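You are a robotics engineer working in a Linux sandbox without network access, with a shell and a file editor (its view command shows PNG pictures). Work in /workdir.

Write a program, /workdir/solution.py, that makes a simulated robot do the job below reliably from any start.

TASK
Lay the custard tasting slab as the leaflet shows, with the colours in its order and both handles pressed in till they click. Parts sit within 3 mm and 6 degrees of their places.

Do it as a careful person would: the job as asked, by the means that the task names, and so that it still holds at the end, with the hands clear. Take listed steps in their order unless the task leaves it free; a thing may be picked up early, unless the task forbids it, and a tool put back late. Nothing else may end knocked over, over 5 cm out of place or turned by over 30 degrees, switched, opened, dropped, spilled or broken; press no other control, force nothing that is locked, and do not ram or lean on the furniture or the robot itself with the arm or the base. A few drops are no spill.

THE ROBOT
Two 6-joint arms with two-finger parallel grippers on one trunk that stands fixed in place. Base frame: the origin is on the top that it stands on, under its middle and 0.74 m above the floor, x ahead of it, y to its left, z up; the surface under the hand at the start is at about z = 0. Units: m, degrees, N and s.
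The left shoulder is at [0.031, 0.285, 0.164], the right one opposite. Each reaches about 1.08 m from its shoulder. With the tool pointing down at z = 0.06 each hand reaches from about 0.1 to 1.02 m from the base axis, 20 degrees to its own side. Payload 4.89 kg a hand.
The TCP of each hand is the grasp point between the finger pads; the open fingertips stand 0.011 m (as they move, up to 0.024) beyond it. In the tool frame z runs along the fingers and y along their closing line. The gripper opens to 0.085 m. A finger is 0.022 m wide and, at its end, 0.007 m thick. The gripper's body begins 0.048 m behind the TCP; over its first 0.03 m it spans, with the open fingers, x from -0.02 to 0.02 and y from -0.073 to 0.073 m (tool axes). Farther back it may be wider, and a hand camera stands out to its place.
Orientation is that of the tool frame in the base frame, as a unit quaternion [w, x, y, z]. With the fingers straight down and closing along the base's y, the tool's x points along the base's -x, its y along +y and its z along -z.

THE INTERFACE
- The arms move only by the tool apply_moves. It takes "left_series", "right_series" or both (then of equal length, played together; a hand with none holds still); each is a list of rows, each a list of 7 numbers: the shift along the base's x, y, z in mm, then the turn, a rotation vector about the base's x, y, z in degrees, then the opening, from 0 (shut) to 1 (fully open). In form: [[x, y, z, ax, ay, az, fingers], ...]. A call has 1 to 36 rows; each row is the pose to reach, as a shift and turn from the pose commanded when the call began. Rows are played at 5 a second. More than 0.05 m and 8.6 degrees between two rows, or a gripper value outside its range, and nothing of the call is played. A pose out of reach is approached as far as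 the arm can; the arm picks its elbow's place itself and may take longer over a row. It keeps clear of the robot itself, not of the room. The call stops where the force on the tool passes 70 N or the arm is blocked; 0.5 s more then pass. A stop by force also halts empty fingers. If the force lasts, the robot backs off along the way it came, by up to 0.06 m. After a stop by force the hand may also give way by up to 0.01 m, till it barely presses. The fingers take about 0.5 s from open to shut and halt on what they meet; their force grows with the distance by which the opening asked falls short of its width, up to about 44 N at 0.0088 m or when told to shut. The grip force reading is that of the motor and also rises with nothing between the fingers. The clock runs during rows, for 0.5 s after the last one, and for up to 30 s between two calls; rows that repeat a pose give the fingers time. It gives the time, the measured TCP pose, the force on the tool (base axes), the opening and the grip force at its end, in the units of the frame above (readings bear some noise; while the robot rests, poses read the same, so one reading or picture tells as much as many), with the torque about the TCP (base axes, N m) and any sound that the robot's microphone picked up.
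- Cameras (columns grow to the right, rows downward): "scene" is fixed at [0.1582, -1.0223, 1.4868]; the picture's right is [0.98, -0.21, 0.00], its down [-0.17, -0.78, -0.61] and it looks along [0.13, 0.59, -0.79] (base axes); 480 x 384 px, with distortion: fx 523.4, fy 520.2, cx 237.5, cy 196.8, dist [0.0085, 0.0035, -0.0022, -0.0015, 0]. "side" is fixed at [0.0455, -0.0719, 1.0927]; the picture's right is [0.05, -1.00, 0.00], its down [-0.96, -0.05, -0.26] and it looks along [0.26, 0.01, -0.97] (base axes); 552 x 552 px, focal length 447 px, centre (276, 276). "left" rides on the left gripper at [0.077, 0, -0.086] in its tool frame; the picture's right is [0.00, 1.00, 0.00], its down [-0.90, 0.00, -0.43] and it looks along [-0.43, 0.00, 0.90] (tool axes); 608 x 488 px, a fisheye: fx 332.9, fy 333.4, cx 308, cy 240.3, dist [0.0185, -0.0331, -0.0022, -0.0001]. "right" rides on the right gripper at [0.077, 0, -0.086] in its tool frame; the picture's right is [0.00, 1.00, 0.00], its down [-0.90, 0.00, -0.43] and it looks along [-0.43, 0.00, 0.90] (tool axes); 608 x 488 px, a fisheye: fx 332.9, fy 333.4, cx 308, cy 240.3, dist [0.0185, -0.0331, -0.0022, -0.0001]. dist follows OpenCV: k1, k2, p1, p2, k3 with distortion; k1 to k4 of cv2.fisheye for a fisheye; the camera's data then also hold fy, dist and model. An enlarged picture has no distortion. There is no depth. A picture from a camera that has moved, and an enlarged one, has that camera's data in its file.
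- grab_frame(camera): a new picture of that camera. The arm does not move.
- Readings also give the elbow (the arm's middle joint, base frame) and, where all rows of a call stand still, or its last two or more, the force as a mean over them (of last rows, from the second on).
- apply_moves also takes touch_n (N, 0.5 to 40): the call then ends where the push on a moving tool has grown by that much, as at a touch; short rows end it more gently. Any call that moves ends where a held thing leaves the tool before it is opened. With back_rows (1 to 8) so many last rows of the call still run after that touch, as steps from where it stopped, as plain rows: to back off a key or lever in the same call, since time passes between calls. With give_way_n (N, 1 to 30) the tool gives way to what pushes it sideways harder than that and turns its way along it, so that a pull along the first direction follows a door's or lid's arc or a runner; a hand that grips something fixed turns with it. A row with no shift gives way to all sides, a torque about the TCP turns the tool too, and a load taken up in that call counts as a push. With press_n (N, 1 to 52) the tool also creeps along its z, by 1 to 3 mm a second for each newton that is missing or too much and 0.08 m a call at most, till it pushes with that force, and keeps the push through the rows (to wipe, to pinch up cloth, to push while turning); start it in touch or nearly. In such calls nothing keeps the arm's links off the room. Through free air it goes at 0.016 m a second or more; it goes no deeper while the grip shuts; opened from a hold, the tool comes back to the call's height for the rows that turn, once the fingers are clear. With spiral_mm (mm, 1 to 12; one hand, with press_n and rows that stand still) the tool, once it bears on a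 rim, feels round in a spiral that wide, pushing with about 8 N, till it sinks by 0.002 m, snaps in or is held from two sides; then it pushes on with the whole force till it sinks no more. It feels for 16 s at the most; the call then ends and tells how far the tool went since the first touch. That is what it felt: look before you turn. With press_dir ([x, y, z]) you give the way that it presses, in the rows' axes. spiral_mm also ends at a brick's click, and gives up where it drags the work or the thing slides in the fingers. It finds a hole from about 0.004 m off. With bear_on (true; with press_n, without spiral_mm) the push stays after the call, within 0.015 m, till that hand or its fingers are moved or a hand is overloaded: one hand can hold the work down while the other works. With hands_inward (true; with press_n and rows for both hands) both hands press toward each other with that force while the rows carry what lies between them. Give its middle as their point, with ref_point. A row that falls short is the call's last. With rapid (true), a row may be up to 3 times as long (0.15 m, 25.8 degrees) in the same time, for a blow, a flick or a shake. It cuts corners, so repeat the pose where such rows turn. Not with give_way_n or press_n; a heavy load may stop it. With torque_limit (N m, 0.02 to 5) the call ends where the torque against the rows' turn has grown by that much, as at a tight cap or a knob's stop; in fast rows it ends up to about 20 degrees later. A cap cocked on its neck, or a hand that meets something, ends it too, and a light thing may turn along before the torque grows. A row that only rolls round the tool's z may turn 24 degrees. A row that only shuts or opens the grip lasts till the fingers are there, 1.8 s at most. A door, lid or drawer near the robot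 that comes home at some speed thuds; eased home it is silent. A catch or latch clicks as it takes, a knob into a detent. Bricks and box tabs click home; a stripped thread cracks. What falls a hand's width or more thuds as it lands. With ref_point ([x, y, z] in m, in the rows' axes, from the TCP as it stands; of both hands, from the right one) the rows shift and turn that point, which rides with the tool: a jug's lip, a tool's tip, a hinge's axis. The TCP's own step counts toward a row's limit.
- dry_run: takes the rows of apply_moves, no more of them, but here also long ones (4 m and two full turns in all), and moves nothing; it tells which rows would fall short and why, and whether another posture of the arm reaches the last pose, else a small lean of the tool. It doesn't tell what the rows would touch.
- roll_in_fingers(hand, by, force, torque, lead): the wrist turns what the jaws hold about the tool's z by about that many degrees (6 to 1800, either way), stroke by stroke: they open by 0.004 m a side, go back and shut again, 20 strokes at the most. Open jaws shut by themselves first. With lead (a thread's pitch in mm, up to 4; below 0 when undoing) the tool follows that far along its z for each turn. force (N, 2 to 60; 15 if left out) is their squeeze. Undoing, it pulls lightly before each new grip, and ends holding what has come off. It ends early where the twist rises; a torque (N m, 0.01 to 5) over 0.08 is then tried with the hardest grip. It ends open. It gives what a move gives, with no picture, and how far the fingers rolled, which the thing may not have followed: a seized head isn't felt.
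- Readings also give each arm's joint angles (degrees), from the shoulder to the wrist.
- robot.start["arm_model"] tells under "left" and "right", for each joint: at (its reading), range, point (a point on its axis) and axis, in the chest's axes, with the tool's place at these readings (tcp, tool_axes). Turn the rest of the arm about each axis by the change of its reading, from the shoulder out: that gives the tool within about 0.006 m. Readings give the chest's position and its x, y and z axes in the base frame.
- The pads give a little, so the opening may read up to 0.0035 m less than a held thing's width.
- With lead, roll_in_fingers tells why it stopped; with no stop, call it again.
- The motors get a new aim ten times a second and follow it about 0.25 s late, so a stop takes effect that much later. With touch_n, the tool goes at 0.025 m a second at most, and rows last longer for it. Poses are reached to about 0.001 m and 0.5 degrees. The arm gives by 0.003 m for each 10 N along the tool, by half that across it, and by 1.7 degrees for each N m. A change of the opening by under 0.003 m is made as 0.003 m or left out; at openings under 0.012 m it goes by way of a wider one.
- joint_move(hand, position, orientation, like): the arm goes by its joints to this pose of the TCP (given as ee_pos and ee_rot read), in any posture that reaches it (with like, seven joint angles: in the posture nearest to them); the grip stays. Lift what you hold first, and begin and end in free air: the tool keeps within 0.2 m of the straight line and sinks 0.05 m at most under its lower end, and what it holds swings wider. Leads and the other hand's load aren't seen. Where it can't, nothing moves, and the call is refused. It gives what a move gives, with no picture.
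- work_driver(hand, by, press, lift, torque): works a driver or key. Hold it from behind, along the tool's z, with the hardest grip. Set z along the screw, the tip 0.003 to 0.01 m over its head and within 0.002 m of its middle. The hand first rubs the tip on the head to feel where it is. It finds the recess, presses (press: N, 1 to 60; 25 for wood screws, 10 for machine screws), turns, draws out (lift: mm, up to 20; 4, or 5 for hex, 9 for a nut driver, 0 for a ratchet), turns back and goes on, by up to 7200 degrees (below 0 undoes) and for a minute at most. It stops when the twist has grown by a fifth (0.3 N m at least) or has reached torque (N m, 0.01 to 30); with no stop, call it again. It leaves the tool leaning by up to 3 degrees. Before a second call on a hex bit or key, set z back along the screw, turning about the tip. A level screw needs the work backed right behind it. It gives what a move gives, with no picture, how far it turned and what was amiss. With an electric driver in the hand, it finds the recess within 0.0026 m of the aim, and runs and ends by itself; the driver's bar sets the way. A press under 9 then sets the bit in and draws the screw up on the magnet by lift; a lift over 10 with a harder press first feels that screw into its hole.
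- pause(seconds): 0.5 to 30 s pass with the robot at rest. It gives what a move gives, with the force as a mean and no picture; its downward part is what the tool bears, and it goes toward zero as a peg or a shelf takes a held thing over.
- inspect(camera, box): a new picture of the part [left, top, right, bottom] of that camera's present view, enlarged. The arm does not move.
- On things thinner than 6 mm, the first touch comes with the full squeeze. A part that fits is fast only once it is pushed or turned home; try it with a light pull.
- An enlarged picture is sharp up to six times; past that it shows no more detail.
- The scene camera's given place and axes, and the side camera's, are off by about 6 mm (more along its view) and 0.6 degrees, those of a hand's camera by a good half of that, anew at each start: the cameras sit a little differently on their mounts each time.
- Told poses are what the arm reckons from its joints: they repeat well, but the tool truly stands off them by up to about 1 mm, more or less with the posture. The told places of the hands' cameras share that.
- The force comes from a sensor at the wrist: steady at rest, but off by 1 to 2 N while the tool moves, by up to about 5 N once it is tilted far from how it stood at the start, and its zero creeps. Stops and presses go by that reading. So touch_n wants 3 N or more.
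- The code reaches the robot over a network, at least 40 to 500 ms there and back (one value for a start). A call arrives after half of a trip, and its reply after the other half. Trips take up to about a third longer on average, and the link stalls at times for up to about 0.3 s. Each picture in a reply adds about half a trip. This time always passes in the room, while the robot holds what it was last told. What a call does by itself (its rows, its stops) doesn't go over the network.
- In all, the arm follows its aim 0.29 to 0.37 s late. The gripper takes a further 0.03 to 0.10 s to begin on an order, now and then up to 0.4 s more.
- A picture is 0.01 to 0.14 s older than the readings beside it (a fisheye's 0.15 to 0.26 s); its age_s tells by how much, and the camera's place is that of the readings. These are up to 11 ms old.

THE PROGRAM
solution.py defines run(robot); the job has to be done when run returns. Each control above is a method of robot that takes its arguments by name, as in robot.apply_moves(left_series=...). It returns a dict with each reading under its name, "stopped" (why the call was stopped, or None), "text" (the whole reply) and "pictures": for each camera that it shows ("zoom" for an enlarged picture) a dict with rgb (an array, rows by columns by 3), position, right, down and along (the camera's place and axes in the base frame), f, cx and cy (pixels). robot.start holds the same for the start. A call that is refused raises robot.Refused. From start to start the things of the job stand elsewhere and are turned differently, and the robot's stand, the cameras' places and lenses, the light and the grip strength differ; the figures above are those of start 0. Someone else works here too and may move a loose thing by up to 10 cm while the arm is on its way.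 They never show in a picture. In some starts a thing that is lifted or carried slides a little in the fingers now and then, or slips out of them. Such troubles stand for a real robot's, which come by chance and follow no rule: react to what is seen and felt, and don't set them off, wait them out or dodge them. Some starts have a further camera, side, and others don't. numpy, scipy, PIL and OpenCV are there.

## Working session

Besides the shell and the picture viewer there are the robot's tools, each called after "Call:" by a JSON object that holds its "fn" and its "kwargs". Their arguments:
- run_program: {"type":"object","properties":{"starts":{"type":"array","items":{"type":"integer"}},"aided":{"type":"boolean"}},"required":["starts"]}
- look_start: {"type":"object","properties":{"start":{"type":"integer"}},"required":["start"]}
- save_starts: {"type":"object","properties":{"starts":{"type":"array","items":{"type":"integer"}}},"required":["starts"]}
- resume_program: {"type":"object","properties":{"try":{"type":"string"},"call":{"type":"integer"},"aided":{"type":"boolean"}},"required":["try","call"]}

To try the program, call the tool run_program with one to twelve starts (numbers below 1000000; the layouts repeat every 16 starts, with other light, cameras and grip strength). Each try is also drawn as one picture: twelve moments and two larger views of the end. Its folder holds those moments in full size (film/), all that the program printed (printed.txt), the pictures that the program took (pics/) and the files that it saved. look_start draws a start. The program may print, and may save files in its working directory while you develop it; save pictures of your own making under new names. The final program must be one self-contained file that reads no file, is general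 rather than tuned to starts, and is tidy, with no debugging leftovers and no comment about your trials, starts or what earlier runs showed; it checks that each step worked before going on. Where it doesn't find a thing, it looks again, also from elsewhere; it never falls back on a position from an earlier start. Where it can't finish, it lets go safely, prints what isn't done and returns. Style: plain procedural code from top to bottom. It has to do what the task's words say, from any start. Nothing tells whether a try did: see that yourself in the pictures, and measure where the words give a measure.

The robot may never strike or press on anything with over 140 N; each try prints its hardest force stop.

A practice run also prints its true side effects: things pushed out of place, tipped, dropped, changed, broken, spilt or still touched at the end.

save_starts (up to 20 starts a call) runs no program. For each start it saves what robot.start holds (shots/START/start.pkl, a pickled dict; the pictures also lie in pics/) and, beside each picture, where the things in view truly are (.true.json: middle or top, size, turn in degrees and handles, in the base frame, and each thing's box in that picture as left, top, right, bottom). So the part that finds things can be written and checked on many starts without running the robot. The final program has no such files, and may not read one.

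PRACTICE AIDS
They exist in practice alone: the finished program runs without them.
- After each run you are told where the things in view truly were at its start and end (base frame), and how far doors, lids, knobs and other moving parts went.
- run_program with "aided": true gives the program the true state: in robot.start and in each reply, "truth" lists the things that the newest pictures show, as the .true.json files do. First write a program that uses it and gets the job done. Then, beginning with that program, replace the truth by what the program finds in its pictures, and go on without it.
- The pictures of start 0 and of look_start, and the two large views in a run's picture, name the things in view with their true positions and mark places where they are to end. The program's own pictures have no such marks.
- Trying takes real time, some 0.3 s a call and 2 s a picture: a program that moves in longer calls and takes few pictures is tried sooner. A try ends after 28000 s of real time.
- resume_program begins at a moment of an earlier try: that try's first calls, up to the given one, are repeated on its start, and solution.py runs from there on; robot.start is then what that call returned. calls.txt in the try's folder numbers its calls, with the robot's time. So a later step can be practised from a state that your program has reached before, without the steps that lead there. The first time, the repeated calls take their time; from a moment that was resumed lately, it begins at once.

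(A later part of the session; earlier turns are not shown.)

```bash
cd /workdir; cat src/f_room.py src/g_motion.py src/h_look.py
```

```text
# ---------------------------------------------------------------- room to move

TRANSIT, BACK_OFF = 0.09, 0.05
PARKED = np.array([15, -25, 65, 40, 90, 0])
TRUNK = np.linspace((0.01, 0, 0.03), (-0.2, 0, 0.9), 25)


def surroundings(left_out=None):
    """Points on all that stands about, from the lowest to the highest."""
    absent = [left_out] + [hold.thing for hold in state.holds.values()]
    points = np.vstack([apply(thing.pose, thing.shape.skin) for thing in state.things
                        if thing.pose is not None and not any(thing is other for other in absent)])
    points = points[points[:, 2] > 2 * MM]
    return points[np.argsort(points[:, 2])]


def above(points, height):
    return points[np.searchsorted(points[:, 2], height):]


def underside(T, boxes):
    corners, radii = box_points(T, boxes)
    return (corners[:, 2] - radii).min()


def risen(T, boxes):
    """The pose, raised if need be so that the hand passes over any loose part."""
    return shift(z=max(0, TRANSIT - underside(T, boxes))) @ T


def hand_room(points, T, boxes, enough=0.02):
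    """How far a hand is from the points and from the table, up to what is enough."""
    height = underside(T, boxes)
    points = above(points, height - enough)
    low, high = (boxes[:, :3] - boxes[:, 6:]).min(0), (boxes[:, 3:6] + boxes[:, 6:]).max(0)
    near = (np.abs((points - T[:3, 3]) @ T[:3, :3] - (low + high) / 2) < (high - low) / 2 + enough).all(1)
    return box_distances(points[near], T, boxes).min(initial=min(height, enough))


def arm_room(arm, points):
    """The room that an arm has to spare from the walls, the trunk, the things and itself."""
    corners, radii = box_points(arm.pose, arm.boxes)
    centres, radii = np.vstack([corners, arm.balls]), np.append(radii, np.full(len(arm.balls), LINK_RADIUS))
    wrist = arm.balls[-5:]
    return min((state.walls - centres[:, :2] - radii[:, None]).min(), (cdist(TRUNK, centres) - radii).min() - 0.055,
               cdist(wrist, above(points, wrist[:, 2].min() - 0.1)).min(initial=wrist[:, 2].min()) - LINK_RADIUS - 0.01,
               box_distances(arm.balls[:11], arm.pose, arm.boxes).min() - 0.092)


def hands_apart(A, a_boxes, B, b_boxes):
    sides = ((*box_points(A, a_boxes, LATTICE), B, b_boxes), (*box_points(B, b_boxes, LATTICE), A, a_boxes))
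    return min((box_distances(points, T, boxes) - radii).min() for points, radii, T, boxes in sides)


def arms_apart(a, b):
    """The room between two arms; their links are given 2 cm more than their hands."""
    links = min(cdist(a.balls, b.balls).min() - LINK_RADIUS, box_distances(a.balls, b.pose, b.boxes).min(),
                box_distances(b.balls, a.pose, a.boxes).min()) - LINK_RADIUS - 0.02
    return links if links > 0.2 else min(links, hands_apart(a.pose, a.boxes, b.pose, b.boxes))


def rows_through(hand, corners):
    """Joint angles along straight legs in joint space, as far apart as rows may be."""
    rows = []
    for first, last in zip(corners, corners[1:]):
        shares = np.linspace(0, 1, 25)
        poses = [forward(hand, first + share * (last - first))[0] for share in shares]
        steps = [max(np.linalg.norm(offset) / 0.036, np.linalg.norm(rotation) / 6.5) + 1e-6
                 for offset, rotation in map(difference, poses, poses[1:])]
        run = np.append(0, np.cumsum(steps))
        rows += [first + share * (last - first) for share in np.interp(np.linspace(0, run[-1], int(run[-1]) + 2)[1:], run, shares)]
    return rows


def route(first, last, other, gap, load):
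    """Tool poses that take an arm from one stance to another, clear of everything; None if no way is found."""
    hand, points = first.hand, surroundings()

    def spare(arm):
        return np.array([arm_room(arm, points), hand_room(points, arm.pose, arm.boxes) - 0.018,
                         underside(arm.pose, arm.boxes) - TRANSIT + 0.01, arms_apart(arm, other) - 0.02,
                         0 if load is None else (max(angle(end.pose[:3, 2], -Z) for end in (first, last)) + 10
                                                 - angle(arm.pose[:3, 2], -Z)) * MM])

    ends = [(arm.pose[:3, 3], spare(arm)) for arm in (first, last)]

    def is_clear(arm):
        needed = [np.minimum(0, room + 0.15 * max(0, np.linalg.norm(arm.pose[:3, 3] - at) - 0.03)) for at, room in ends]
        return (spare(arm) > np.minimum(*needed) - 2 * MM).all()

    def detours():
        yield []
        for height in (0.04, 0.1, 0.18):
            yield [reach(hand, shift(z=height) @ arm.pose, gap) for arm in (first, last)]
        for spread in np.linspace(0.03, 0.15, 80):
            middle = forward(hand, first.joints + rng.uniform(0.2, 0.8) * (last.joints - first.joints))[0]
            yield [reach(hand, displaced(middle, rng.normal((0, 0, spread), spread), rng.normal(0, 80 * spread, 3)), gap, load)]
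        yield [stance(hand, PARKED, gap, load)]

    for detour in detours():
        if all(arm and is_clear(arm) for arm in detour):
            arms = [stance(hand, joints, gap, load) for joints in rows_through(hand, [arm.joints for arm in (first, *detour, last)])]
            if all(map(is_clear, arms)):
                return [arm.pose for arm in arms]
    return None


# ---------------------------------------------------------------- moving the arms
# state.holds tells for each hand that holds a thing how it does so: its pose is that of the tool in the thing's frame.

def tool(hand):
    w, x, y, z = state.reply[hand + '_ee_rot']
    return pose(state.reply[hand + '_ee_pos'], Rotation.from_quat([x, y, z, w]).as_matrix())


def opening(hand):
    return round(state.reply[hand + '_grip_width'], 4)


def load(hand):
    hold = state.holds.get(hand)
    return apply(inverse(hold.pose), hold.thing.shape.corners) if hold else None


def present(hand, loaded=True):
    joints = solve(hand, tool(hand))
    if joints is None:
        joints = np.delete(state.reply[hand + '_joint angles'], 2)
    return stance(hand, joints, opening(hand), load(hand) if loaded else None)


def has_hold(hand, width):
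    return -max(1.6 * MM, min(width / 4, 5 * MM)) < opening(hand) - width < 3 * MM


def send(hand, moves, **options):
    """Plays shifts and turns as one call, and keeps track of what the hands hold."""
    rows = [[*map(float, offset / MM), *map(float, rotation), state.gaps[hand] / FULL_GAP] for offset, rotation in moves]
    try:
        state.reply = state.robot.apply_moves(**{hand + '_series': rows}, **options)
    except state.robot.Refused as refusal:
        raise Mishap(f'a move was refused: {refusal}') from None
    dev_reply(hand, rows, options)  # dev
    state.clicks += 'snap' in state.reply['text'] or 'click' in state.reply['text']
    for holder, hold in list(state.holds.items()):
        hold.thing.pose = tool(holder) @ inverse(hold.pose)
        if not has_hold(holder, hold.width):
            del state.holds[holder]
            lose(hold.thing)
            raise Mishap(f'the {hold.thing.shape.name} slipped out')


def play(hand, poses, **options):
    """Moves the tool through the poses, and tells whether a touch ended the move."""
    while poses:
        moves = list(itertools.takewhile(lambda move: np.linalg.norm(move[1]) < 150, (difference(tool(hand), T) for T in poses[:36])))
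        send(hand, moves, **options)
        if state.reply['stopped'] and 'touch_n' in options:
            return True
        offset, rotation = difference(tool(hand), poses[len(moves) - 1])
        if state.reply['stopped'] or np.linalg.norm(offset) > 0.012 or np.linalg.norm(rotation) > 4:
            raise Mishap(f'the {hand} arm did not get through: {state.reply["stopped"] or "it fell short"}')
        poses = poses[len(moves):]
    return False


def glide(hand, T, step=0.02, **options):
    """Moves the tool along a straight line, and tells whether a touch ended the move."""
    start = tool(hand)
    offset, rotation = difference(start, T)
    count = int(max(np.linalg.norm(offset) / step, np.linalg.norm(rotation) / 4)) + 1
    return play(hand, [displaced(start, offset * k / count, rotation * k / count) for k in range(1, count + 1)], **options)


def approach(hand, T):
    """Moves the tool slowly along a line that ought to be free."""
    if glide(hand, T, 0.006, touch_n=6) and np.linalg.norm(difference(tool(hand), T)[0]) > 2 * MM:
        raise Mishap(f'the {hand} hand touched something on its way')


def settle(hand, T):
    for _ in range(3):
        offset, rotation = difference(tool(hand), T)
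        if np.linalg.norm(offset) > 0.35 * MM or np.linalg.norm(rotation) > 0.3:
            glide(hand, T)


def set_fingers(hand, gap):
    state.gaps[hand] = gap
    send(hand, [(np.zeros(3), np.zeros(3))])


def travel(hand, T):
    """Takes the tool to a pose through free air, with an empty hand wide open; the other arm gives way if it must."""
    gap = opening(hand) if hand in state.holds else FULL_GAP
    last = reach(hand, T, gap, load(hand))
    if last is None:
        raise Mishap(f'the {hand} arm cannot reach its goal')
    first = stance(hand, present(hand).joints, gap, load(hand))
    poses = route(first, last, present(OTHER[hand]), gap, load(hand))
    if poses is None and OTHER[hand] not in state.holds and not is_parked(OTHER[hand]) and np.abs(last.joints - PARKED).max() > 1:
        park(OTHER[hand])
        poses = route(first, last, present(OTHER[hand]), gap, load(hand))
    if poses is None:
        raise Mishap(f'the {hand} arm finds no free way')
    state.gaps[hand] = 0 if hand in state.holds else FULL_GAP
    play(hand, poses + [T, T])


def is_parked(hand):
    return np.abs(present(hand).joints - PARKED).max() < 2


def park(hand):
    if not is_parked(hand):
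        travel(hand, forward(hand, PARKED)[0])


def make_room(hand, poses):
    """Parks the other arm if it is near where this one is about to work, or would be shut in by it."""
    other = present(OTHER[hand])
    retreat = [stance(other.hand, joints, FULL_GAP) for joints in np.linspace(other.joints, PARKED, 6)[:-1]]
    arms = filter(None, [reach(hand, T, FULL_GAP, load(hand)) for T in poses])
    if any(arms_apart(arm, other) < 0.03 for arm in arms for other in retreat):
        park(OTHER[hand])


def withdraw(hand):
    """Brings a hand out from among the things: an empty one along its fingers first, then upward."""
    if hand not in state.holds:
        glide(hand, tool(hand) @ shift(z=-BACK_OFF), 0.012)
        glide(hand, risen(tool(hand), gripper(FULL_GAP)))
    else:
        glide(hand, risen(tool(hand), present(hand).boxes), 0.012)


# ---------------------------------------------------------------- looking

def look(hand, target, radius):
    """An enlarged picture of a ball round the target, from where the hand is."""
    lens, local = state.robot.start['pictures'][hand], apply(inverse(tool(hand) @ CAMERA), target)
    size = np.array(lens['rgb'].shape[1::-1])
    half = min(lens['f'] * np.arctan(radius / np.linalg.norm(local)), size[1] / 2)
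    centre = (lens['cx'], lens['cy']) + lens['f'] * np.radians(angle(local, Z)) * unit(local[:2])
    centre = np.clip(centre, half, size - half)
    reply = state.robot.inspect(camera=hand, box=[int(edge) for edge in (*(centre - half), *(centre + half))])
    return make_view(hand, reply['pictures']['zoom'], {h: present(h, loaded=False) for h in HANDS})


def bearing(tilt, azimuth):
    return turn(Z, azimuth) @ turn(Y, tilt)


def viewpoint(hand, target, distance, drawback, others, heading=None):
    """The tool's pose for a look at the target; drawback rates the directions to look from, others are arms to avoid."""
    points, now, best = surroundings(), present(hand).joints, (np.inf, None)
    bearings = [bearing(tilt, azimuth) for tilt in (0, 15, 25, 35, 45, 55, 65) for azimuth in range(0, 360, 15 if tilt else 360)]
    for cost, B in sorted(((drawback(B[:3, 2]), B) for B in bearings), key=lambda entry: entry[0]):
        if cost > best[0]:
            break
        for scale, spin in itertools.product((1, 0.85, 1.2), range(0, 360, 30)):
            T = pose(target) @ B @ shift(z=distance * scale) @ turn(Z, spin) @ turn(X, 170) @ inverse(CAMERA)
            arm = reach(hand, T, FULL_GAP) if angle(T[:3, 2], -Z) < 60 else None
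            if arm:
                effort = np.abs(arm.joints - now).max() / 300 if heading is None else angle(T[:3, 1], turn(Z, heading)[:3, 1]) / 60
                total = cost + effort + 3 * abs(scale - 1) + (angle(T[:3, 2], -Z) / 70) ** 2
                if (total < best[0] and arm_room(arm, points) > 0.005 and underside(T, arm.boxes) > TRANSIT
                        and hand_room(points, T, arm.boxes, 0.04) > 0.03 and all(arms_apart(arm, other) > 0.025 for other in others)):
                    best = total, T
    if best[1] is None:
        raise Mishap(f'the {hand} hand finds no place to look from')
    return best[1]


def look_from(hand, target, radius, distance, tilt=0, azimuth=0, heading=None):
    """Goes as near to that side of the target as the arm can, and takes a picture."""
    other = present(OTHER[hand]) if OTHER[hand] in state.holds else stance(OTHER[hand], PARKED, FULL_GAP)
    T = viewpoint(hand, target, distance, lambda line: (angle(line, bearing(tilt, azimuth)[:3, 2]) / 12) ** 2, [other], heading)
    make_room(hand, [T])
    travel(hand, T)
    return look(hand, target, radius)


def middle(thing):
    return apply(thing.pose, thing.shape.middle)


def lose(thing):
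    """Forgets a thing's pose, but for where it was last."""
    if thing.pose is not None:
        thing.last_place, thing.pose = middle(thing), None


def survey(hand, centre, radius, wanted):
    """Looks at a part of the table from all round, checks the parts known there and seeks the wanted things."""
    centre = np.array([*centre[:2], 0.02])
    views = [look_from(hand, centre, 1.2 * radius, 0.2 + radius)]
    views += [look_from(hand, centre, radius, 0.17 + radius, 35, azimuth * SIDE[hand]) for azimuth in (80, 170, -100, -10)]
    doubted = []
    for thing in state.things:
        if thing.shape.loose and thing.pose is not None and not thing.laid and sightings(thing, views, thing.pose) > 2:
            T, support = fit(thing, views, thing.pose, springs(2, 4), (3,))
            dev_log('recheck', thing.shape.name, support, *difference(thing.pose, T))  # dev
            thing.pose = T if support > 0.7 else thing.pose
            doubted += [(thing, thing.pose)] * (support <= 0.7)
    for thing, _ in doubted:
        lose(thing)
    sought = [thing for thing in state.things if any(thing is other for other in wanted + [thing for thing, _ in doubted])]
    for _, alike in itertools.groupby(sought, lambda thing: id(thing.shape)):
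        find(list(alike), views)
    for thing, T in doubted:
        thing.pose = T if thing.pose is None else thing.pose
    dev_views('survey', views, state.things)  # dev


def search(things):
    """Looks for lost things, first where they were last and then all over the table, until one of them is found."""
    spots = [thing.last_place for thing in things if thing.last_place is not None][:1]
    spots += sorted(block((0.27, 0.45), (-0.4, -0.2, 0, 0.22, 0.44), [0]), key=lambda spot: np.linalg.norm(spot - spots[0]) if spots else 0)
    for spot in spots:
        survey('left' if spot[1] > 0.03 else 'right', spot, 0.16, things)
        if any(thing.pose is not None for thing in things):
            return
    raise Mishap(f'no {things[0].shape.name} was found')


def register(view, spot):
    """Moves the view so that the slab round the spot lies where it is known to be, and gives that correction."""
    slab = state.slab
    T, support = fit(slab, [view], slab.pose, springs(2, 0.25), (3,), apply(inverse(slab.pose), spot))
    dev_log('register', view.hand, support, apply(T @ inverse(slab.pose), spot) - spot, difference(slab.pose, T)[1])  # dev
    if support < 0.5:
        slab.doubted = True
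        raise Mishap('the slab is not where it was')
    correction = slab.pose @ inverse(T)
    view.pose = correction @ view.pose
    return correction


def read_leaflet(hand):
    """Finds the leaflet at the back of the table and gives the order of the flavours."""
    for y, distance, tilt in ((0.03, 0.42, 45), (-0.08, 0.46, 35), (0.14, 0.46, 35), (0.03, 0.5, 55)):
        view = look_from(hand, np.array([0.6, y, 0.12]), 0.27, distance, tilt, 180, heading=0)
        find_leaflet(state.leaflet, view)
        order = state.leaflet.pose is not None and read_order(view, state.leaflet)
        dev_views('leaflet', [view], [state.leaflet])  # dev
        if order:
            return order
    raise Mishap('the leaflet could not be read')


def find_slab(hand):
    """Finds the slab, with what is laid on it, and fits the hand's camera to it."""
    slab, before = state.slab, state.slab.pose
    for spot in ((0.37, 0.03), (0.33, -0.1), (0.33, 0.16), (0.27, 0.03)):
        view = look_from(hand, np.array([*spot, 0.02]), 0.26, 0.42, heading=0)
        slab.pose = None
        if hand not in state.white:
            take_white(hand, [view], slab)
        find([slab], [view])
        if slab.pose is None:
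            continue
        views = [view] + [look_from(hand, slab.pose[:3, 3], 0.17, 0.3, tilt, azimuth * SIDE[hand], heading)
                          for tilt, azimuth, heading in ((25, 90, 90), (35, 180, 0), (25, -60, -90))]
        for _ in range(2):
            share = calibrate(hand, views, slab)
            ways = [fit(slab, views, slab.pose @ turn(Z, yaw), springs((2, 2, 0.2), (0.05, 0.05, 1)), (2,)) for yaw in (0, 180)]
            slab.pose, support = max(ways, key=lambda way: way[1])
            dev_log('calibrate', hand, share, [w[1] for w in ways], slab.pose[:3, 3], *difference(np.eye(4), state.mount[hand]))  # dev
        dev_views('slab', views, [slab])  # dev
        if share > 0.7 and support > 0.7:
            take_white(hand, views, slab)
            for thing in state.things:
                if thing.laid:
                    thing.pose = slab.pose @ inverse(before) @ thing.pose
            slab.doubted = False
            return
        state.mount[hand] = np.eye(4)
    slab.pose = before
    raise Mishap('the slab was not found')
```

```bash
cd /workdir; cat src/i_plan.py src/z_dev.py
```

```text
# ---------------------------------------------------------------- choosing grips
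# Every choice has a cost; one that cannot be done is None.

HANDING_OVER = 2.5
ALL_ROUND = range(0, 360, 15)
SLANTS = range(-45, 46, 15)


def leaning(poses):
    """The cost of the tool's tilt; a tilt along the closing line counts more."""
    tilt, roll = np.degrees([np.arccos(np.clip(-poses[..., 2, 2], -1, 1)), np.arcsin(np.clip(np.abs(poses[..., 2, 1]), 0, 1))])
    return np.where((tilt < 63) & (roll < 33), (tilt / 45) ** 2 + (roll / 25) ** 2, np.inf)


def grips(thing, poses):
    """The grips on a thing that keep the hand upright enough when the thing has one of these poses."""
    found = []

    def pinch(point, width, depths, leans, cost=0, axes=UPRIGHT, rolls=None, rod=False, final=True):
        # The fingertips reach so deep beyond the point; the hand rolls about the axes' z and leans away from it.
        point, up = np.multiply(point, MM), (poses[0] @ axes)[2]
        rolls = rolls or np.add(ALL_ROUND, np.degrees(np.arctan2(up[1], up[0])))
        bases = np.array([pose(point) @ axes @ turn(Z, roll) for roll in rolls])
        for (rank, depth), lean in itertools.product(enumerate(depths), leans):
            tools = bases @ turn(Y, lean) @ DOWN @ shift(z=depth * MM - fingertip(width * MM))
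            rolls_about = axes[:3, 2] * (rod and 50 < lean % 180 < 130)
            found.extend(Record(pose=G, point=point, width=width * MM, rod=rolls_about, final=final, cost=cost + 0.2 * rank, fits=None)
                         for G in tools[np.isfinite(leaning(poses[:, None] @ tools).min(0))])

    if kind_of(thing) == 'pot':
        pinch((0, 0, 30), 56.4, [15], SLANTS)
    elif kind_of(thing) == 'lid':
        pinch((0, 0, 24.5), 16, [7, 4], SLANTS)
        pinch((0, 0, 7.5), 56, [5], range(90, 271, 15), 1, final=False)
    elif kind_of(thing) == 'shaker':
        for z in (44, 30, 16):
            pinch((0, 0, z), 32.6, [12, 7], ALL_ROUND, (44 - z) / 150)
    elif kind_of(thing) == 'tag':
        pinch((0, 0, 28), 3, [9], SLANTS, rolls=(0, 180))
        pinch((0, 0, 10), 3, [8], range(75, 286, 15), 0.5, rolls=(0, 180), final=False)
        pinch((0, 0, 10), 43.6, [0.6], (0, 180), 1, turn(X, 90), (90, 270), final=False)
    elif kind_of(thing) == 'spoon':
        for z in (-1, -12, -25, -38):
            pinch((0, 0, z), 8.8, [7, 3], ALL_ROUND, abs(z + 12) / 100, rod=True)
    else:
        for slant in (0, -10, 10, -20, 20, -30, 30):
            depths = (np.array([9, 6, 4.2, 3.2]) - 11 * np.sin(np.radians(abs(slant)))) / np.cos(np.radians(slant))
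            for y in (0, -10, 10, -19, 19):
                pinch((0, y, 0), 9, depths, (90 + slant, 270 + slant), abs(y) / 60, turn(X, 90), rod=True, final=abs(y) <= 10)
            for y in (-40, 40):
                pinch((0, y, -20), 9, depths, (90 + slant, 270 + slant), 1, rod=True, final=False)
    return found


def kind_of(thing):
    return thing.shape.name.split()[-1]


def openings(grip):
    return [max(grip.width + spare, 13 * MM) for spare in (16 * MM, 8 * MM)]


def fits(grip, thing):
    """Whether only the pads meet the thing."""
    if grip.fits is None:
        grip.fits = all(box_distances(thing.shape.skin, grip.pose, gripper(gap)).min() > 0.2 * MM
                        for gap in (grip.width + 3 * MM, *openings(grip)))
    return grip.fits


def cheapest(choices, least_costs, evaluate, count=1):
    """The best few choices, evaluated in the order of a cost that each has at least."""
    found = []
    for index in np.argsort(least_costs):
        if least_costs[index] >= (found[count - 1].cost - 0.15 if len(found) >= count else np.inf) or len(found) > count + 20:
            break
        found = sorted(filter(None, found + [evaluate(choices[index])]), key=lambda choice: choice.cost)
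    return found[:count]


def stretch(hand, position):
    return (np.linalg.norm(position - shoulder(hand)) / 0.9) ** 2


def access(hand, T, grip, scene):
    """The cost of working the fingers at a pose among the things, and how wide to open them."""
    key = hand, grip.width, tuple(T[:3].round(4).ravel())
    if key in scene.known:
        return scene.known[key]
    scene.known[key], arms = None, []
    backed = T @ shift(z=-BACK_OFF)
    for A in (T, backed, risen(backed, gripper(FULL_GAP)), shift(z=TRANSIT) @ T):
        arms.append(reach(hand, A, openings(grip)[0]))
        if arms[-1] is None or np.abs(arms[-1].joints - arms[0].joints).max() > 50 or arm_room(arms[-1], scene.points) < 0:
            return None
    if hand_room(scene.near, T, gripper(grip.width), MM) < 0.1 * MM:
        return None
    room, gap = max((min(hand_room(scene.near, T @ shift(z=-2 * MM), gripper(gap), 0.008), (gap - grip.width) / 2) + gap / 50, gap)
                    for gap in openings(grip))
    room -= gap / 50
    if room < 1.5 * MM or any(hand_room(scene.points, arm.pose, arm.boxes, 0.01) < 4 * MM for arm in arms[1:]):
        return None
    apart = min(arms_apart(arm, stance(OTHER[hand], PARKED, FULL_GAP)) for arm in arms[::2])
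    if apart < 3 * MM:
        return None
    margin = min(np.minimum(arm.joints - JOINT_LOW, JOINT_HIGH - arm.joints).min() for arm in arms)
    cost = leaning(T) + stretch(hand, T[:3, 3]) + (2 * MM / room) ** 2 + 1 / (1 + margin) + 2 * MM / apart + (arms[0].joints[5] / 400) ** 2
    scene.known[key] = Record(cost=cost, gap=gap)
    return scene.known[key]


def scene_round(position, thing):
    points = surroundings(thing)
    return Record(points=above(points, 0.03), near=points[np.linalg.norm(points - position, axis=1) < 0.2], known={})


def seats(job):
    """The poses in which a thing is in the job's place."""
    return np.array([state.slab.pose @ job.place @ turn(Z, yaw) for yaw in job.yaws])


def placing(hand, grip, goals, scene):
    """The best way to set a thing down with a grip."""
    def evaluate(goal):
        way = access(hand, goal @ grip.pose, grip, scene)
        return way and Record(cost=way.cost, gap=way.gap, goal=goal, grip=grip)

    least = leaning(goals @ grip.pose) + stretch(hand, goals[0, :3, 3])
    return next(iter(cheapest(goals, least, evaluate)), None) if grip.final else None


def placing_leans(choices, goals):
    poses = np.array([grip.pose for grip in choices])
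    return np.where([grip.final for grip in choices], leaning(goals[:, None] @ poses).min(0), np.inf)


def final_grips(hand, thing, goals, scene):
    """The best grips with which a hand could set the thing down."""
    def evaluate(grip):
        way = fits(grip, thing) and placing(hand, grip, goals, scene)
        return way and Record(cost=way.cost + grip.cost, grip=grip)

    choices = [grip for grip in grips(thing, goals[:1]) if grip.final]
    least = placing_leans(choices, goals) + [grip.cost for grip in choices] + stretch(hand, goals[0, :3, 3])
    return cheapest(choices, least, evaluate, 40 if len(goals) < 3 else 150)


def meeting(giver, held, grip, points):
    """A pose in the air at which one hand can take over a thing that the other holds, or None."""
    taker, a, b = OTHER[giver], held.pose[:3, 2], grip.pose[:3, 2]
    between = pose(axes=np.array([unit(cross(b - a, a + b)), unit(b - a), unit(a + b)]).T)
    for x, y, yaw, pitch in itertools.product((0.24, 0.31), (0, -0.08, 0.08), (0, -25, 25), (0, -20, 20)):
        T = shift(x, y, 0.16) @ turn(Y, pitch) @ turn(Z, yaw + 180 * (taker == 'left')) @ DOWN @ inverse(between)
        arms = [reach(hand, T @ G @ shift(z=-back), FULL_GAP if back else width) for back in (0, 0.1)
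                for hand, G, width in ((giver, held.pose, held.width), (taker, grip.pose, grip.width))]
        if (all(arm and arm_room(arm, points) > 0.01 and hand_room(points, arm.pose, arm.boxes, 0.03) > 0.02 for arm in arms)
                and max(np.abs(arms[k].joints - arms[k + 2].joints).max() for k in (0, 1)) < 50 and arms_apart(*arms[:2]) > 2 * MM):
            return T
    return None


def handing_over(giver, held, takers, points):
    """The best way to pass a held thing to the other hand, given that hand's final grips."""
    def evaluate(taker):
        grip = taker.grip
        rooms = [hands_apart(held.pose, gripper(a), grip.pose, gripper(b))
                 for a, b in ((held.width, openings(grip)[0]), (openings(held)[1], grip.width))]
        T = None if min(rooms) < 3 * MM else held.thing.pose if points is None else meeting(giver, held, grip, points)
        return None if T is None else Record(cost=HANDING_OVER + taker.cost + (3 * MM / min(rooms)) ** 2, grip=grip, pose=T)

    least = [HANDING_OVER + taker.cost if 55 < angle(held.pose[:3, 2], taker.grip.pose[:3, 2]) < 125 else np.inf for taker in takers]
    return next(iter(cheapest(takers, np.array(least), evaluate)), None)


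def plan_pick(thing, job):
    """The best hand and grip to pick a thing up with, so that it gets to its place with or without a hand-over."""
    goals, choices = seats(job), grips(thing, thing.pose[None])
    here, there = scene_round(middle(thing), thing), scene_round(goals[0, :3, 3], thing)
    takers = functools.cache(lambda hand: final_grips(hand, thing, goals, there))

    def evaluate(choice):
        hand, grip, direct = choice
        first = fits(grip, thing) and access(hand, thing.pose @ grip.pose, grip, here)
        then = first and (placing(hand, grip, goals, there) if direct else handing_over(hand, grip, takers(OTHER[hand]), there.points))
        return then and Record(cost=grip.cost + first.cost + then.cost, hand=hand, grip=grip, gap=first.gap)

    picking = leaning(thing.pose @ np.array([grip.pose for grip in choices])) + [grip.cost for grip in choices]
    direct, passed = placing_leans(choices, goals), np.full(len(choices), HANDING_OVER + 0.3)
    least = [picking + stretch(hand, middle(thing)) + then + stretch(placer, goals[0, :3, 3])
             for hand in HANDS for then, placer in ((direct, hand), (passed, OTHER[hand]))]
    ways = [(hand, grip, is_direct) for hand in HANDS for is_direct in (True, False) for grip in choices]
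    return next(iter(cheapest(ways, np.concatenate(least), evaluate)), None)


import time as _time
_dev = Record(n=0, t0=_time.time(), file=None)


def _fmt(a):
    if isinstance(a, (list, tuple)):
        return '(' + ' '.join(map(_fmt, a)) + ')'
    if isinstance(a, np.ndarray):
        return '[' + ' '.join(map(_fmt, a.ravel())) + ']'
    if isinstance(a, (float, np.floating)):
        return '%.4f' % a if abs(a) < 0.1 else '%.3f' % a if abs(a) < 1 else '%.1f' % a
    return str(a)


def dev_log(*a):
    a = list(a)
    for i in range(len(a) - 1):
        if all(isinstance(x, np.ndarray) and x.shape == (3,) for x in a[i:i + 2]) and a[0] not in ('calibrate',):
            a[i] = 'mm[%.1f %.1f %.1f]' % tuple(a[i] * 1000)
            a[i + 1] = 'deg[%.1f %.1f %.1f]' % tuple(a[i + 1])
    with open('log.txt', 'a') as f:
        f.write('%4.0f %4.0f %s\n' % (state.reply['t'], _time.time() - _dev.t0, ' '.join(map(_fmt, a))))


def dev_reply(hand, rows, options):
    r = state.reply
    lines = [l for l in r['text'].split('\n') if not l.startswith(('left_', 'right_', 'chest', 't:', 'truth', 'left joints', 'right joints', 'stopped in'))]
    if r['stopped'] and 'as much as was asked' not in r['stopped']:
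        lines.append(r['stopped'])
    if any(lines):
        dev_log('   |', hand, len(rows), ' / '.join(l[:200] for l in lines))


def dev_views(tag, views, things, T=None):
    import pickle
    _dev.n += 1
    ims = []
    for view in views:
        im = np.uint8(np.clip(view.light, 0, 1) ** (1 / 2.2) * 255)[:, :, ::-1].copy()
        for k, t in enumerate(things):
            P = T if k == 0 and T is not None else t.pose
            if P is None or not (np.abs(project(view, apply(P, t.shape.skin[::20])) - 304) < 304).all(1).any():
                continue
            for u in project(view, outline(view, t, P)[0]):
                if 0 <= u[0] < 607 and 0 <= u[1] < 607:
                    cv2.circle(im, (int(u[0] * 16), int(u[1] * 16)), 11, (255, 0, 255) if 'pink' not in t.shape.name else (255, 255, 0), -1, cv2.LINE_AA, 4)
        ims.append(cv2.resize(im, (608, 608)))
    name = '%03d_%s_%s' % (_dev.n, tag, things[0].shape.name.replace(' ', '_'))
    cv2.imwrite(name + '.jpg', np.hstack(ims), [cv2.IMWRITE_JPEG_QUALITY, 88])
    dump = dict(views=[dict(hand=v.hand, told=v.told, pose=v.pose, f=v.f, centre=v.centre, arms=v.arms, png=v.png) for v in views], T=T, white=state.white, mount=state.mount,
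                things=[(t.shape.name, t.shape is BOARDS['left'], t.pose, t.laid, t is things[0]) for t in state.things], walls=state.walls,
                holds={h: {k: v for k, v in vars(x).items() if k != 'thing'} for h, x in state.holds.items()}, tools={h: tool(h) for h in HANDS})
    pickle.dump(dump, open(name + '.pkl', 'wb'))
    dev_log('   pic', name)


_make_view = make_view


def make_view(hand, picture, arms):
    view = _make_view(hand, picture, arms)
    view.png = cv2.imencode('.webp', picture['rgb'], [cv2.IMWRITE_WEBP_QUALITY, 98])[1]
    return view
```

```bash
cd /workdir; cat src/j_task.py
```

```text
# ---------------------------------------------------------------- picking, passing and placing

HOVER = 0.026
ATTEMPTS = 7


def take_hold(hand, thing, grip):
    """Shuts the fingers on the thing, which they centre between them."""
    set_fingers(hand, 0)
    dev_log('grip', hand, thing.shape.name, opening(hand), grip.width, state.reply[hand + '_contact_force'])  # dev
    if not has_hold(hand, grip.width):
        set_fingers(hand, openings(grip)[1])
        raise Mishap(f'the fingers missed the {thing.shape.name}')
    offset = apply(inverse(tool(hand)) @ thing.pose, grip.point) - apply(inverse(grip.pose), grip.point)
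    state.holds[hand] = Record(**{**vars(grip), 'pose': grip.pose @ pose(-offset * (1, 0, 1)), 'thing': thing})


def release(hand, gap):
    del state.holds[hand]
    set_fingers(hand, gap)


def pick(plan, thing):
    """Stops with the fingertips just over the thing, checks its pose there and takes it."""
    hand, grip = plan.hand, plan.grip
    backed = thing.pose @ grip.pose @ shift(z=-BACK_OFF)
    over = shift(z=max(apply(inverse(grip.pose), thing.shape.corners)[:, 2].min() - fingertip(plan.gap) - 4 * MM, -BACK_OFF))
    make_room(hand, [thing.pose @ grip.pose, backed])
    travel(hand, risen(backed, gripper(FULL_GAP)))
    state.gaps[hand] = plan.gap
    try:
        glide(hand, backed)
        approach(hand, thing.pose @ grip.pose @ over)
        view = look(hand, middle(thing), thing.shape.radius + 0.02)
        T, support = fit(thing, [view], thing.pose, springs((1.5, 1.5, 0.6), 1.5), (3,))
        dev_log('pregrasp', thing.shape.name, support, *difference(thing.pose @ pose(grip.point), T @ pose(grip.point)))  # dev
        dev_views('pre', [view], [thing], T)  # dev
        if support < 0.6 or np.linalg.norm(apply(T, grip.point) - apply(thing.pose, grip.point)) > 3 * MM:
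            raise Mishap(f'the {thing.shape.name} is not where it was')
        thing.pose = T
        settle(hand, T @ grip.pose @ over)
        approach(hand, T @ grip.pose)
        dev_log('at', *difference(T @ grip.pose, tool(hand)), state.reply[hand + '_contact_force'], state.reply['stopped'] is not None)  # dev
        take_hold(hand, thing, grip)
    except Mishap:
        lose(thing)
        raise
    withdraw(hand)


def measure_hold(hand, views, T):
    """Finds how the thing sits in the fingers, with the tool at T in the views."""
    hold = state.holds[hand]
    guess = T @ inverse(hold.pose)
    rod = guess[:3, :3] @ hold.rod
    looseness = np.linalg.inv(springs((3, 0.6, 3), (1, 5, 1), T[:3, :3]))
    looseness[3:, 3:] += np.outer(rod, rod) * np.radians(12) ** 2

    def attempt(roll, pitch=0, slide=(0, 0, 0), wider=1):
        moved = pose(hold.point) @ turn(hold.rod, roll) @ turn(hold.pose[:3, 1], pitch) @ pose(hold.pose[:3, :3] @ slide - hold.point)
        return fit(hold.thing, views, guess @ moved, np.linalg.inv(wider ** 2 * looseness), (4 * wider, 2 * wider), hold.point)

    found, support = max((attempt(roll) for roll in ((0, -20, 20) if rod.any() else (0,))), key=lambda result: result[1])
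    dev_log('hold', hold.thing.shape.name, support, *difference(inverse(T) @ guess @ pose(hold.point), inverse(T) @ found @ pose(hold.point)))  # dev
    if support < 0.75:
        others = [attempt(rng.normal(0, 25), rng.normal(0, 15), rng.normal(0, (5, 0, 5)) * MM, 2) for _ in range(8)]
        found, support = max([(found, support + 0.05), *others], key=lambda result: result[1])
        dev_log('hold again', support, *difference(inverse(T) @ guess @ pose(hold.point), inverse(T) @ found @ pose(hold.point)))  # dev
    dev_views('hold', views, [hold.thing, state.slab], found)  # dev
    if support < 0.5:
        raise Mishap(f'the {hold.thing.shape.name} was not made out in the hand')
    hold.pose = inverse(found) @ T
    hold.thing.pose = tool(hand) @ inverse(hold.pose)


def hand_over(giver, plan):
    taker, grip, hold = OTHER[giver], plan.grip, state.holds[giver]
    thing, gap = hold.thing, openings(plan.grip)[0]
    make_room(giver, [plan.pose @ hold.pose])
    travel(giver, plan.pose @ hold.pose)
    travel(taker, thing.pose @ grip.pose @ shift(z=-0.1))
    measure_hold(giver, [look(hand, middle(thing), thing.shape.radius + 0.015) for hand in HANDS], tool(giver))
    plan = handing_over(giver, hold, [taker for taker in plan.takers if angle(taker.grip.pose[:3, 0], grip.pose[:3, 0]) < 50], None) or plan
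    grip = plan.grip
    state.gaps[taker] = gap
    glide(taker, thing.pose @ grip.pose @ shift(z=-0.07))
    approach(taker, thing.pose @ grip.pose)
    take_hold(taker, thing, grip)
    release(giver, openings(hold)[1])
    glide(giver, tool(giver) @ shift(z=-0.1), 0.012)


def watch(hand, thing, spot, poses):
    """Brings the other hand to where it sees the thing and its place well, clear of these poses of the working hand."""
    points = np.vstack([apply(thing.pose, thing.shape.skin[::20]), spot + lathe((0.01, 0), sides=4)])
    own, arms = (tool(hand) @ CAMERA)[:3, 3] - spot, {hand: present(hand, loaded=False)}

    def drawback(line):
        unseen = hidden(Record(pose=pose(spot + 0.3 * line), arms=arms), points, thing).mean()
        return ((angle(line, Z) - 55) / 25) ** 2 + ((angle(line, own) - 85) / 40) ** 2 + 4 * unseen

    others = list(filter(None, [present(hand)] + [reach(hand, T, FULL_GAP) for T in poses]))
    travel(OTHER[hand], viewpoint(OTHER[hand], spot + 0.02 * Z, 0.3, drawback, others))


def look_at_place(hand, spot):
    """Both hands' views of a place on the slab, and the correction from the first hand's frame to the slab's."""
    views = [look(h, spot + 0.02 * Z, 0.085) for h in (hand, OTHER[hand])]
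    return views, [register(view, spot) for view in views][0]


def misplacement(job, T):
    """How far a pose is from the job's place, and by how much it is turned from it."""
    goal = min(seats(job), key=lambda goal: angle(goal[:3, 0], T[:3, 0]))
    distance = np.linalg.norm(apply(T, job.shape.middle) - apply(goal, job.shape.middle))
    return distance, angle(T[:3, 2], goal[:3, 2]) if job.yaws is ALL_ROUND else np.linalg.norm(difference(T, goal)[1])


def check_laid(job, views):
    """Measures a laid thing, and takes it as not laid if it is out of its place."""
    thing = job.thing
    yaws = (0, -15, 15, 180) if job.shape is SPOON else (0,)
    fits = [fit(thing, views, thing.pose @ turn(Z, yaw), springs(1.5, (3, 3, 8)), (4, 2)) for yaw in yaws]
    thing.pose, support = max(fits, key=lambda result: result[1] - 0.04 * (angle(result[0][:3, 0], thing.pose[:3, 0]) > 90))
    distance, degrees = misplacement(job, thing.pose)
    dev_log('verify', thing.shape.name, [f[1] for f in fits], distance, degrees, *difference(min(seats(job), key=lambda goal: angle(goal[:3, 0], thing.pose[:3, 0])), thing.pose))  # dev
    thing.laid = job.shape is HANDLE or (support > 0.55 and distance < 2.6 * MM and degrees < 4.8)
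    if not thing.laid and support <= 0.55:
        lose(thing)


def lower(hand, T, forces):
    """Lowers what the hand holds to a pose, a little harder after each touch; tells whether it got there."""
    for force in forces:
        glide(hand, pose(T[:3, 3] * (0, 0, 1) + tool(hand)[:3, 3] * (1, 1, 0) - 4 * MM * Z, tool(hand)[:3, :3]), 0.003, touch_n=force)
        dev_log('lower', force, *difference(T, tool(hand)), state.reply[hand + '_contact_force'], state.reply['stopped'] is not None, state.clicks)  # dev
        if tool(hand)[2, 3] < T[2, 3] + 2 * MM:
            return True
    return False


def place(hand, job, plan):
    hold, goal = state.holds[hand], plan.goal
    thing, spot = hold.thing, apply(state.slab.pose, job.place[:3, 3] * (1, 1, 0))
    hover = shift(z=HOVER) @ goal
    make_room(hand, [goal @ hold.pose])
    travel(hand, risen(hover @ hold.pose, present(hand).boxes))
    approach(hand, hover @ hold.pose)
    backed = goal @ hold.pose @ shift(z=-BACK_OFF)
    watch(hand, thing, spot, [goal @ hold.pose, backed, risen(backed, gripper(FULL_GAP))])
    for _ in range(3):
        views, correction = look_at_place(hand, spot)
        before = hold.pose
        measure_hold(hand, views, correction @ tool(hand))
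        offset, rotation = difference(goal @ before, goal @ hold.pose)
        if np.linalg.norm(offset) < 3 * MM and np.linalg.norm(rotation) < 3:
            break
        if access(hand, goal @ hold.pose, hold, scene_round(spot, thing)) is None:
            raise Mishap(f'the {thing.shape.name} has shifted in the hand')
        approach(hand, inverse(correction) @ hover @ hold.pose)
    T = inverse(correction) @ goal @ hold.pose
    settle(hand, shift(z=0.02) @ T)
    state.clicks = 0
    seated = lower(hand, T, (4, 7, 10))
    if not seated:
        state.reply = state.robot.apply_moves(**{hand + '_series': [[0] * 7] * 3}, press_n=9, spiral_mm=3, press_dir=[0, 0, -1])
        dev_log('spiral', state.reply['text'][-300:], *difference(T, tool(hand)))  # dev
        seated = lower(hand, T, (7,))
    if not seated:
        raise Mishap(f'the {thing.shape.name} does not go into its place')
    if job.shape is HANDLE:
        for force in (16, 24, 34):
            if not state.clicks or tool(hand)[2, 3] > T[2, 3] + 0.7 * MM and force < 30:
                lower(hand, T, [force])
        if not state.clicks:
            raise Mishap('the handle did not click')
    thing.pose = correction @ thing.pose
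    release(hand, plan.gap)
    withdraw(hand)
    set_fingers(hand, FULL_GAP)
    thing.laid = True
    views, _ = look_at_place(hand, spot)
    check_laid(job, views)
    dev_views('done', views, [thing, state.slab])  # dev
    if not thing.laid:
        raise Mishap(f'the {thing.shape.name} does not sit right')


def carry(hand, job):
    """Sets down what the hand holds, or passes it to the other hand if that can do it better."""
    hold, goals = state.holds[hand], seats(job)
    scene = scene_round(goals[0, :3, 3], hold.thing)
    direct = placing(hand, hold, goals, scene)
    passed = None
    if direct is None or direct.cost > HANDING_OVER + 0.5:
        takers = final_grips(OTHER[hand], hold.thing, goals, scene)
        passed = handing_over(hand, hold, takers, scene.points)
    dev_log('carry', hand, direct and direct.cost, passed and passed.cost)  # dev
    if passed and (direct is None or passed.cost < direct.cost):
        passed.takers = takers
        hand_over(hand, passed)
    elif direct:
        place(hand, job, direct)
    else:
        put_aside(hand)
        raise Mishap(f'the {hold.thing.shape.name} cannot be laid as it is held')


def put_aside(hand):
    """Sets what the hand holds on a free part of the table, in a way that it can rest."""
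    hold, points = state.holds[hand], surroundings()
    thing = hold.thing
    resting = min((rest @ turn(Z, roll) for rest in thing.shape.rests for roll in ALL_ROUND), key=lambda T: leaning(T @ hold.pose))
    resting = shift(*-apply(resting, thing.shape.middle)[:2], -apply(resting, thing.shape.corners)[:, 2].min()) @ resting
    spots = block(np.arange(0.14, 0.6, 0.02), np.arange(-0.42, 0.56, 0.02), [0])
    crowding = 0.03 * np.linalg.norm(spots - middle(thing), axis=1) - np.minimum(cKDTree(points[:, :2]).query(spots[:, :2])[0], 0.09)
    downs = [pose(spot) @ turn(Z, yaw) @ resting @ hold.pose for spot in spots[np.argsort(crowding)[:60]] for yaw in range(0, 360, 45)]
    for T in downs:
        arms = [reach(hand, shift(z=z) @ T, FULL_GAP) for z in (0, 0.12)]
        if all(arm and arm_room(arm, points) > 0 and abs(arm.joints[5]) < 100 for arm in arms):
            make_room(hand, [T])
            travel(hand, shift(z=0.12) @ T)
            break
    glide(hand, shift(z=-tool(hand)[2, 3]) @ tool(hand), 0.004, touch_n=4)
    release(hand, openings(hold)[0])
    lose(thing)
    withdraw(hand)


def fetch(job):
    """Picks up a thing for the job; one that already lies at its place comes first."""
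    things = [thing for thing in state.things if thing.shape is job.shape and not thing.laid]
    if job.thing is not None:
        things = [job.thing]
    if all(thing.pose is None for thing in things):
        search(things)
    known = [thing for thing in things if thing.pose is not None]
    for thing in sorted(known, key=lambda thing: np.linalg.norm(middle(thing) - seats(job)[0, :3, 3]) - 20 * middle(thing)[2]):
        plan = plan_pick(thing, job)
        dev_log('plan', thing.shape.name, middle(thing), plan and (plan.hand, plan.cost, plan.grip.point, plan.gap, angle((thing.pose @ plan.grip.pose)[:3, 2], -Z)))  # dev
        if plan:
            job.thing = thing
            return pick(plan, thing)
    for thing in known:
        lose(thing)
    raise Mishap(f'no grip on the {job.shape.name} is free')


def clear_away():
    """After a mishap, brings both hands up into free air."""
    for hand in sorted(HANDS, key=lambda hand: hand in state.holds):
        if underside(tool(hand), present(hand).boxes) < TRANSIT - 0.01 or arms_apart(present(hand), present(OTHER[hand])) < 0.015:
            if hand not in state.holds and state.gaps[hand] == 0:
                set_fingers(hand, 0.02)
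            withdraw(hand)


def lay(job):
    """Gets one part into its place, trying again after a mishap."""
    mishaps = 0
    while job.thing is None or not job.thing.laid:
        try:
            if mishaps:
                clear_away()
            if state.slab.doubted:
                find_slab(next(hand for hand in HANDS if hand not in state.holds))
            if state.holds:
                carry(next(iter(state.holds)), job)
            else:
                fetch(job)
        except Mishap as mishap:
            mishaps += 1
            print(f'{job.name}: {mishap}')
            dev_log('MISHAP', job.name, mishap)  # dev
            if mishaps == ATTEMPTS:
                raise


# ---------------------------------------------------------------- the job

def list_jobs(order):
    """The leaflet's steps, one entry for each part."""
    rows = [*((HANDLE, x, 0, 36, (0, 180)) for x in HANDLE_XS),
            *((POTS[flavour], x, POT_Y, -8, ALL_ROUND) for flavour, x in zip(order, POT_XS)),
            *((LID, x, POT_Y, 22, ALL_ROUND) for x in POT_XS),
            *((TAGS[flavour], x, SLOT_Y, -9, (0, 180)) for flavour, x in zip(order, POT_XS)),
            (SHAKER, 0, BACK_Y, -8.4, ALL_ROUND), *((SPOON, x, BACK_Y, 38.2, (0,)) for x in SPOON_XS)]
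    return [Record(name=f'{form.name} at {x} mm', shape=form, place=shift(x * MM, y * MM, z * MM), yaws=yaws, thing=None)
            for form, x, y, z, yaws in rows]


def add_things(forms):
    things = [Record(shape=form, pose=None, laid=False, last_place=None) for form in forms]
    state.things += things
    return things


def get_bearings():
    """Finds the slab, the leaflet, the walls and the parts, and gives the order of the flavours."""
    state.slab, state.leaflet, *posts = add_things([SLAB, LEAFLET, POST, POST])
    for post, hand in zip(posts, HANDS):
        post.pose = pose(shoulder(hand) * (1, 1, 0))
    for hand in HANDS:
        park(hand)
    order = read_leaflet('right')
    find_slab('right')
    beside = state.slab.pose[:3, 3] + 0.34 * Y * [[1], [-1]]
    survey('right', beside[1], 0.2, add_things([BOARDS['right'], *[HANDLE] * 2, *[SPOON] * 4, *TAGS.values()]))
    find_slab('left')
    view = look_from('left', np.array([0.4, 0.42, 0]), 0.4, 0.48)
    edges = (table_edge([view], np.linspace((0.45, 0.3, 0), (0.45, 0.58, 0), 12), X) - 0.04,
             table_edge([view], np.linspace((0.2, 0.45, 0), (0.55, 0.45, 0), 12), Y))
    state.walls = np.maximum(state.walls, edges)
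    dev_log('walls', edges)  # dev
    survey('left', beside[0], 0.2, add_things([BOARDS['left'], *POTS.values(), *[LID] * 4, SHAKER]))
    dev_log('missing', [thing.shape.name for thing in state.things if thing.pose is None])  # dev
    return order


def inspect_slab(jobs):
    """Looks over the finished slab from both ends, to see that no part has been disturbed."""
    for hand in HANDS:
        spot = state.slab.pose[:3, 3] + 0.08 * SIDE[hand] * Y
        near = [job for job in jobs if (middle(job.thing) - state.slab.pose[:3, 3])[1] * SIDE[hand] > 0]
        views = [look_from(hand, spot + 0.02 * Z, 0.125, 0.27, 40, azimuth * SIDE[hand]) for azimuth in (180, 110, 50)]
        for view in views:
            register(view, spot)
        for job in near:
            check_laid(job, views)
        dev_views('final', views, state.things)  # dev


def run(robot):
    vars(state).update(robot=robot, reply=robot.start, things=[], holds={}, white={}, clicks=0, walls=np.array([0.63, 0.6]),
                       mount={hand: np.eye(4) for hand in HANDS}, gaps={hand: FULL_GAP for hand in HANDS})
    jobs = list_jobs(FLAVOURS)
    try:
        jobs = list_jobs(get_bearings())
        for job in jobs:
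            dev_log('JOB', job.name)  # dev
            lay(job)
        inspect_slab(jobs)
        for job in jobs:
            lay(job)
    except Mishap as mishap:
        print(f'Stopping: {mishap}')
    try:
        clear_away()
        for hand in list(state.holds):
            put_aside(hand)
        for hand in HANDS:
            park(hand)
    except Mishap as mishap:
        print(f'The hands could not be put away: {mishap}')
    undone = [job.name for job in jobs if job.thing is None or not job.thing.laid]
    print('Not done: ' + ', '.join(undone) if undone else 'The slab is laid.')
```

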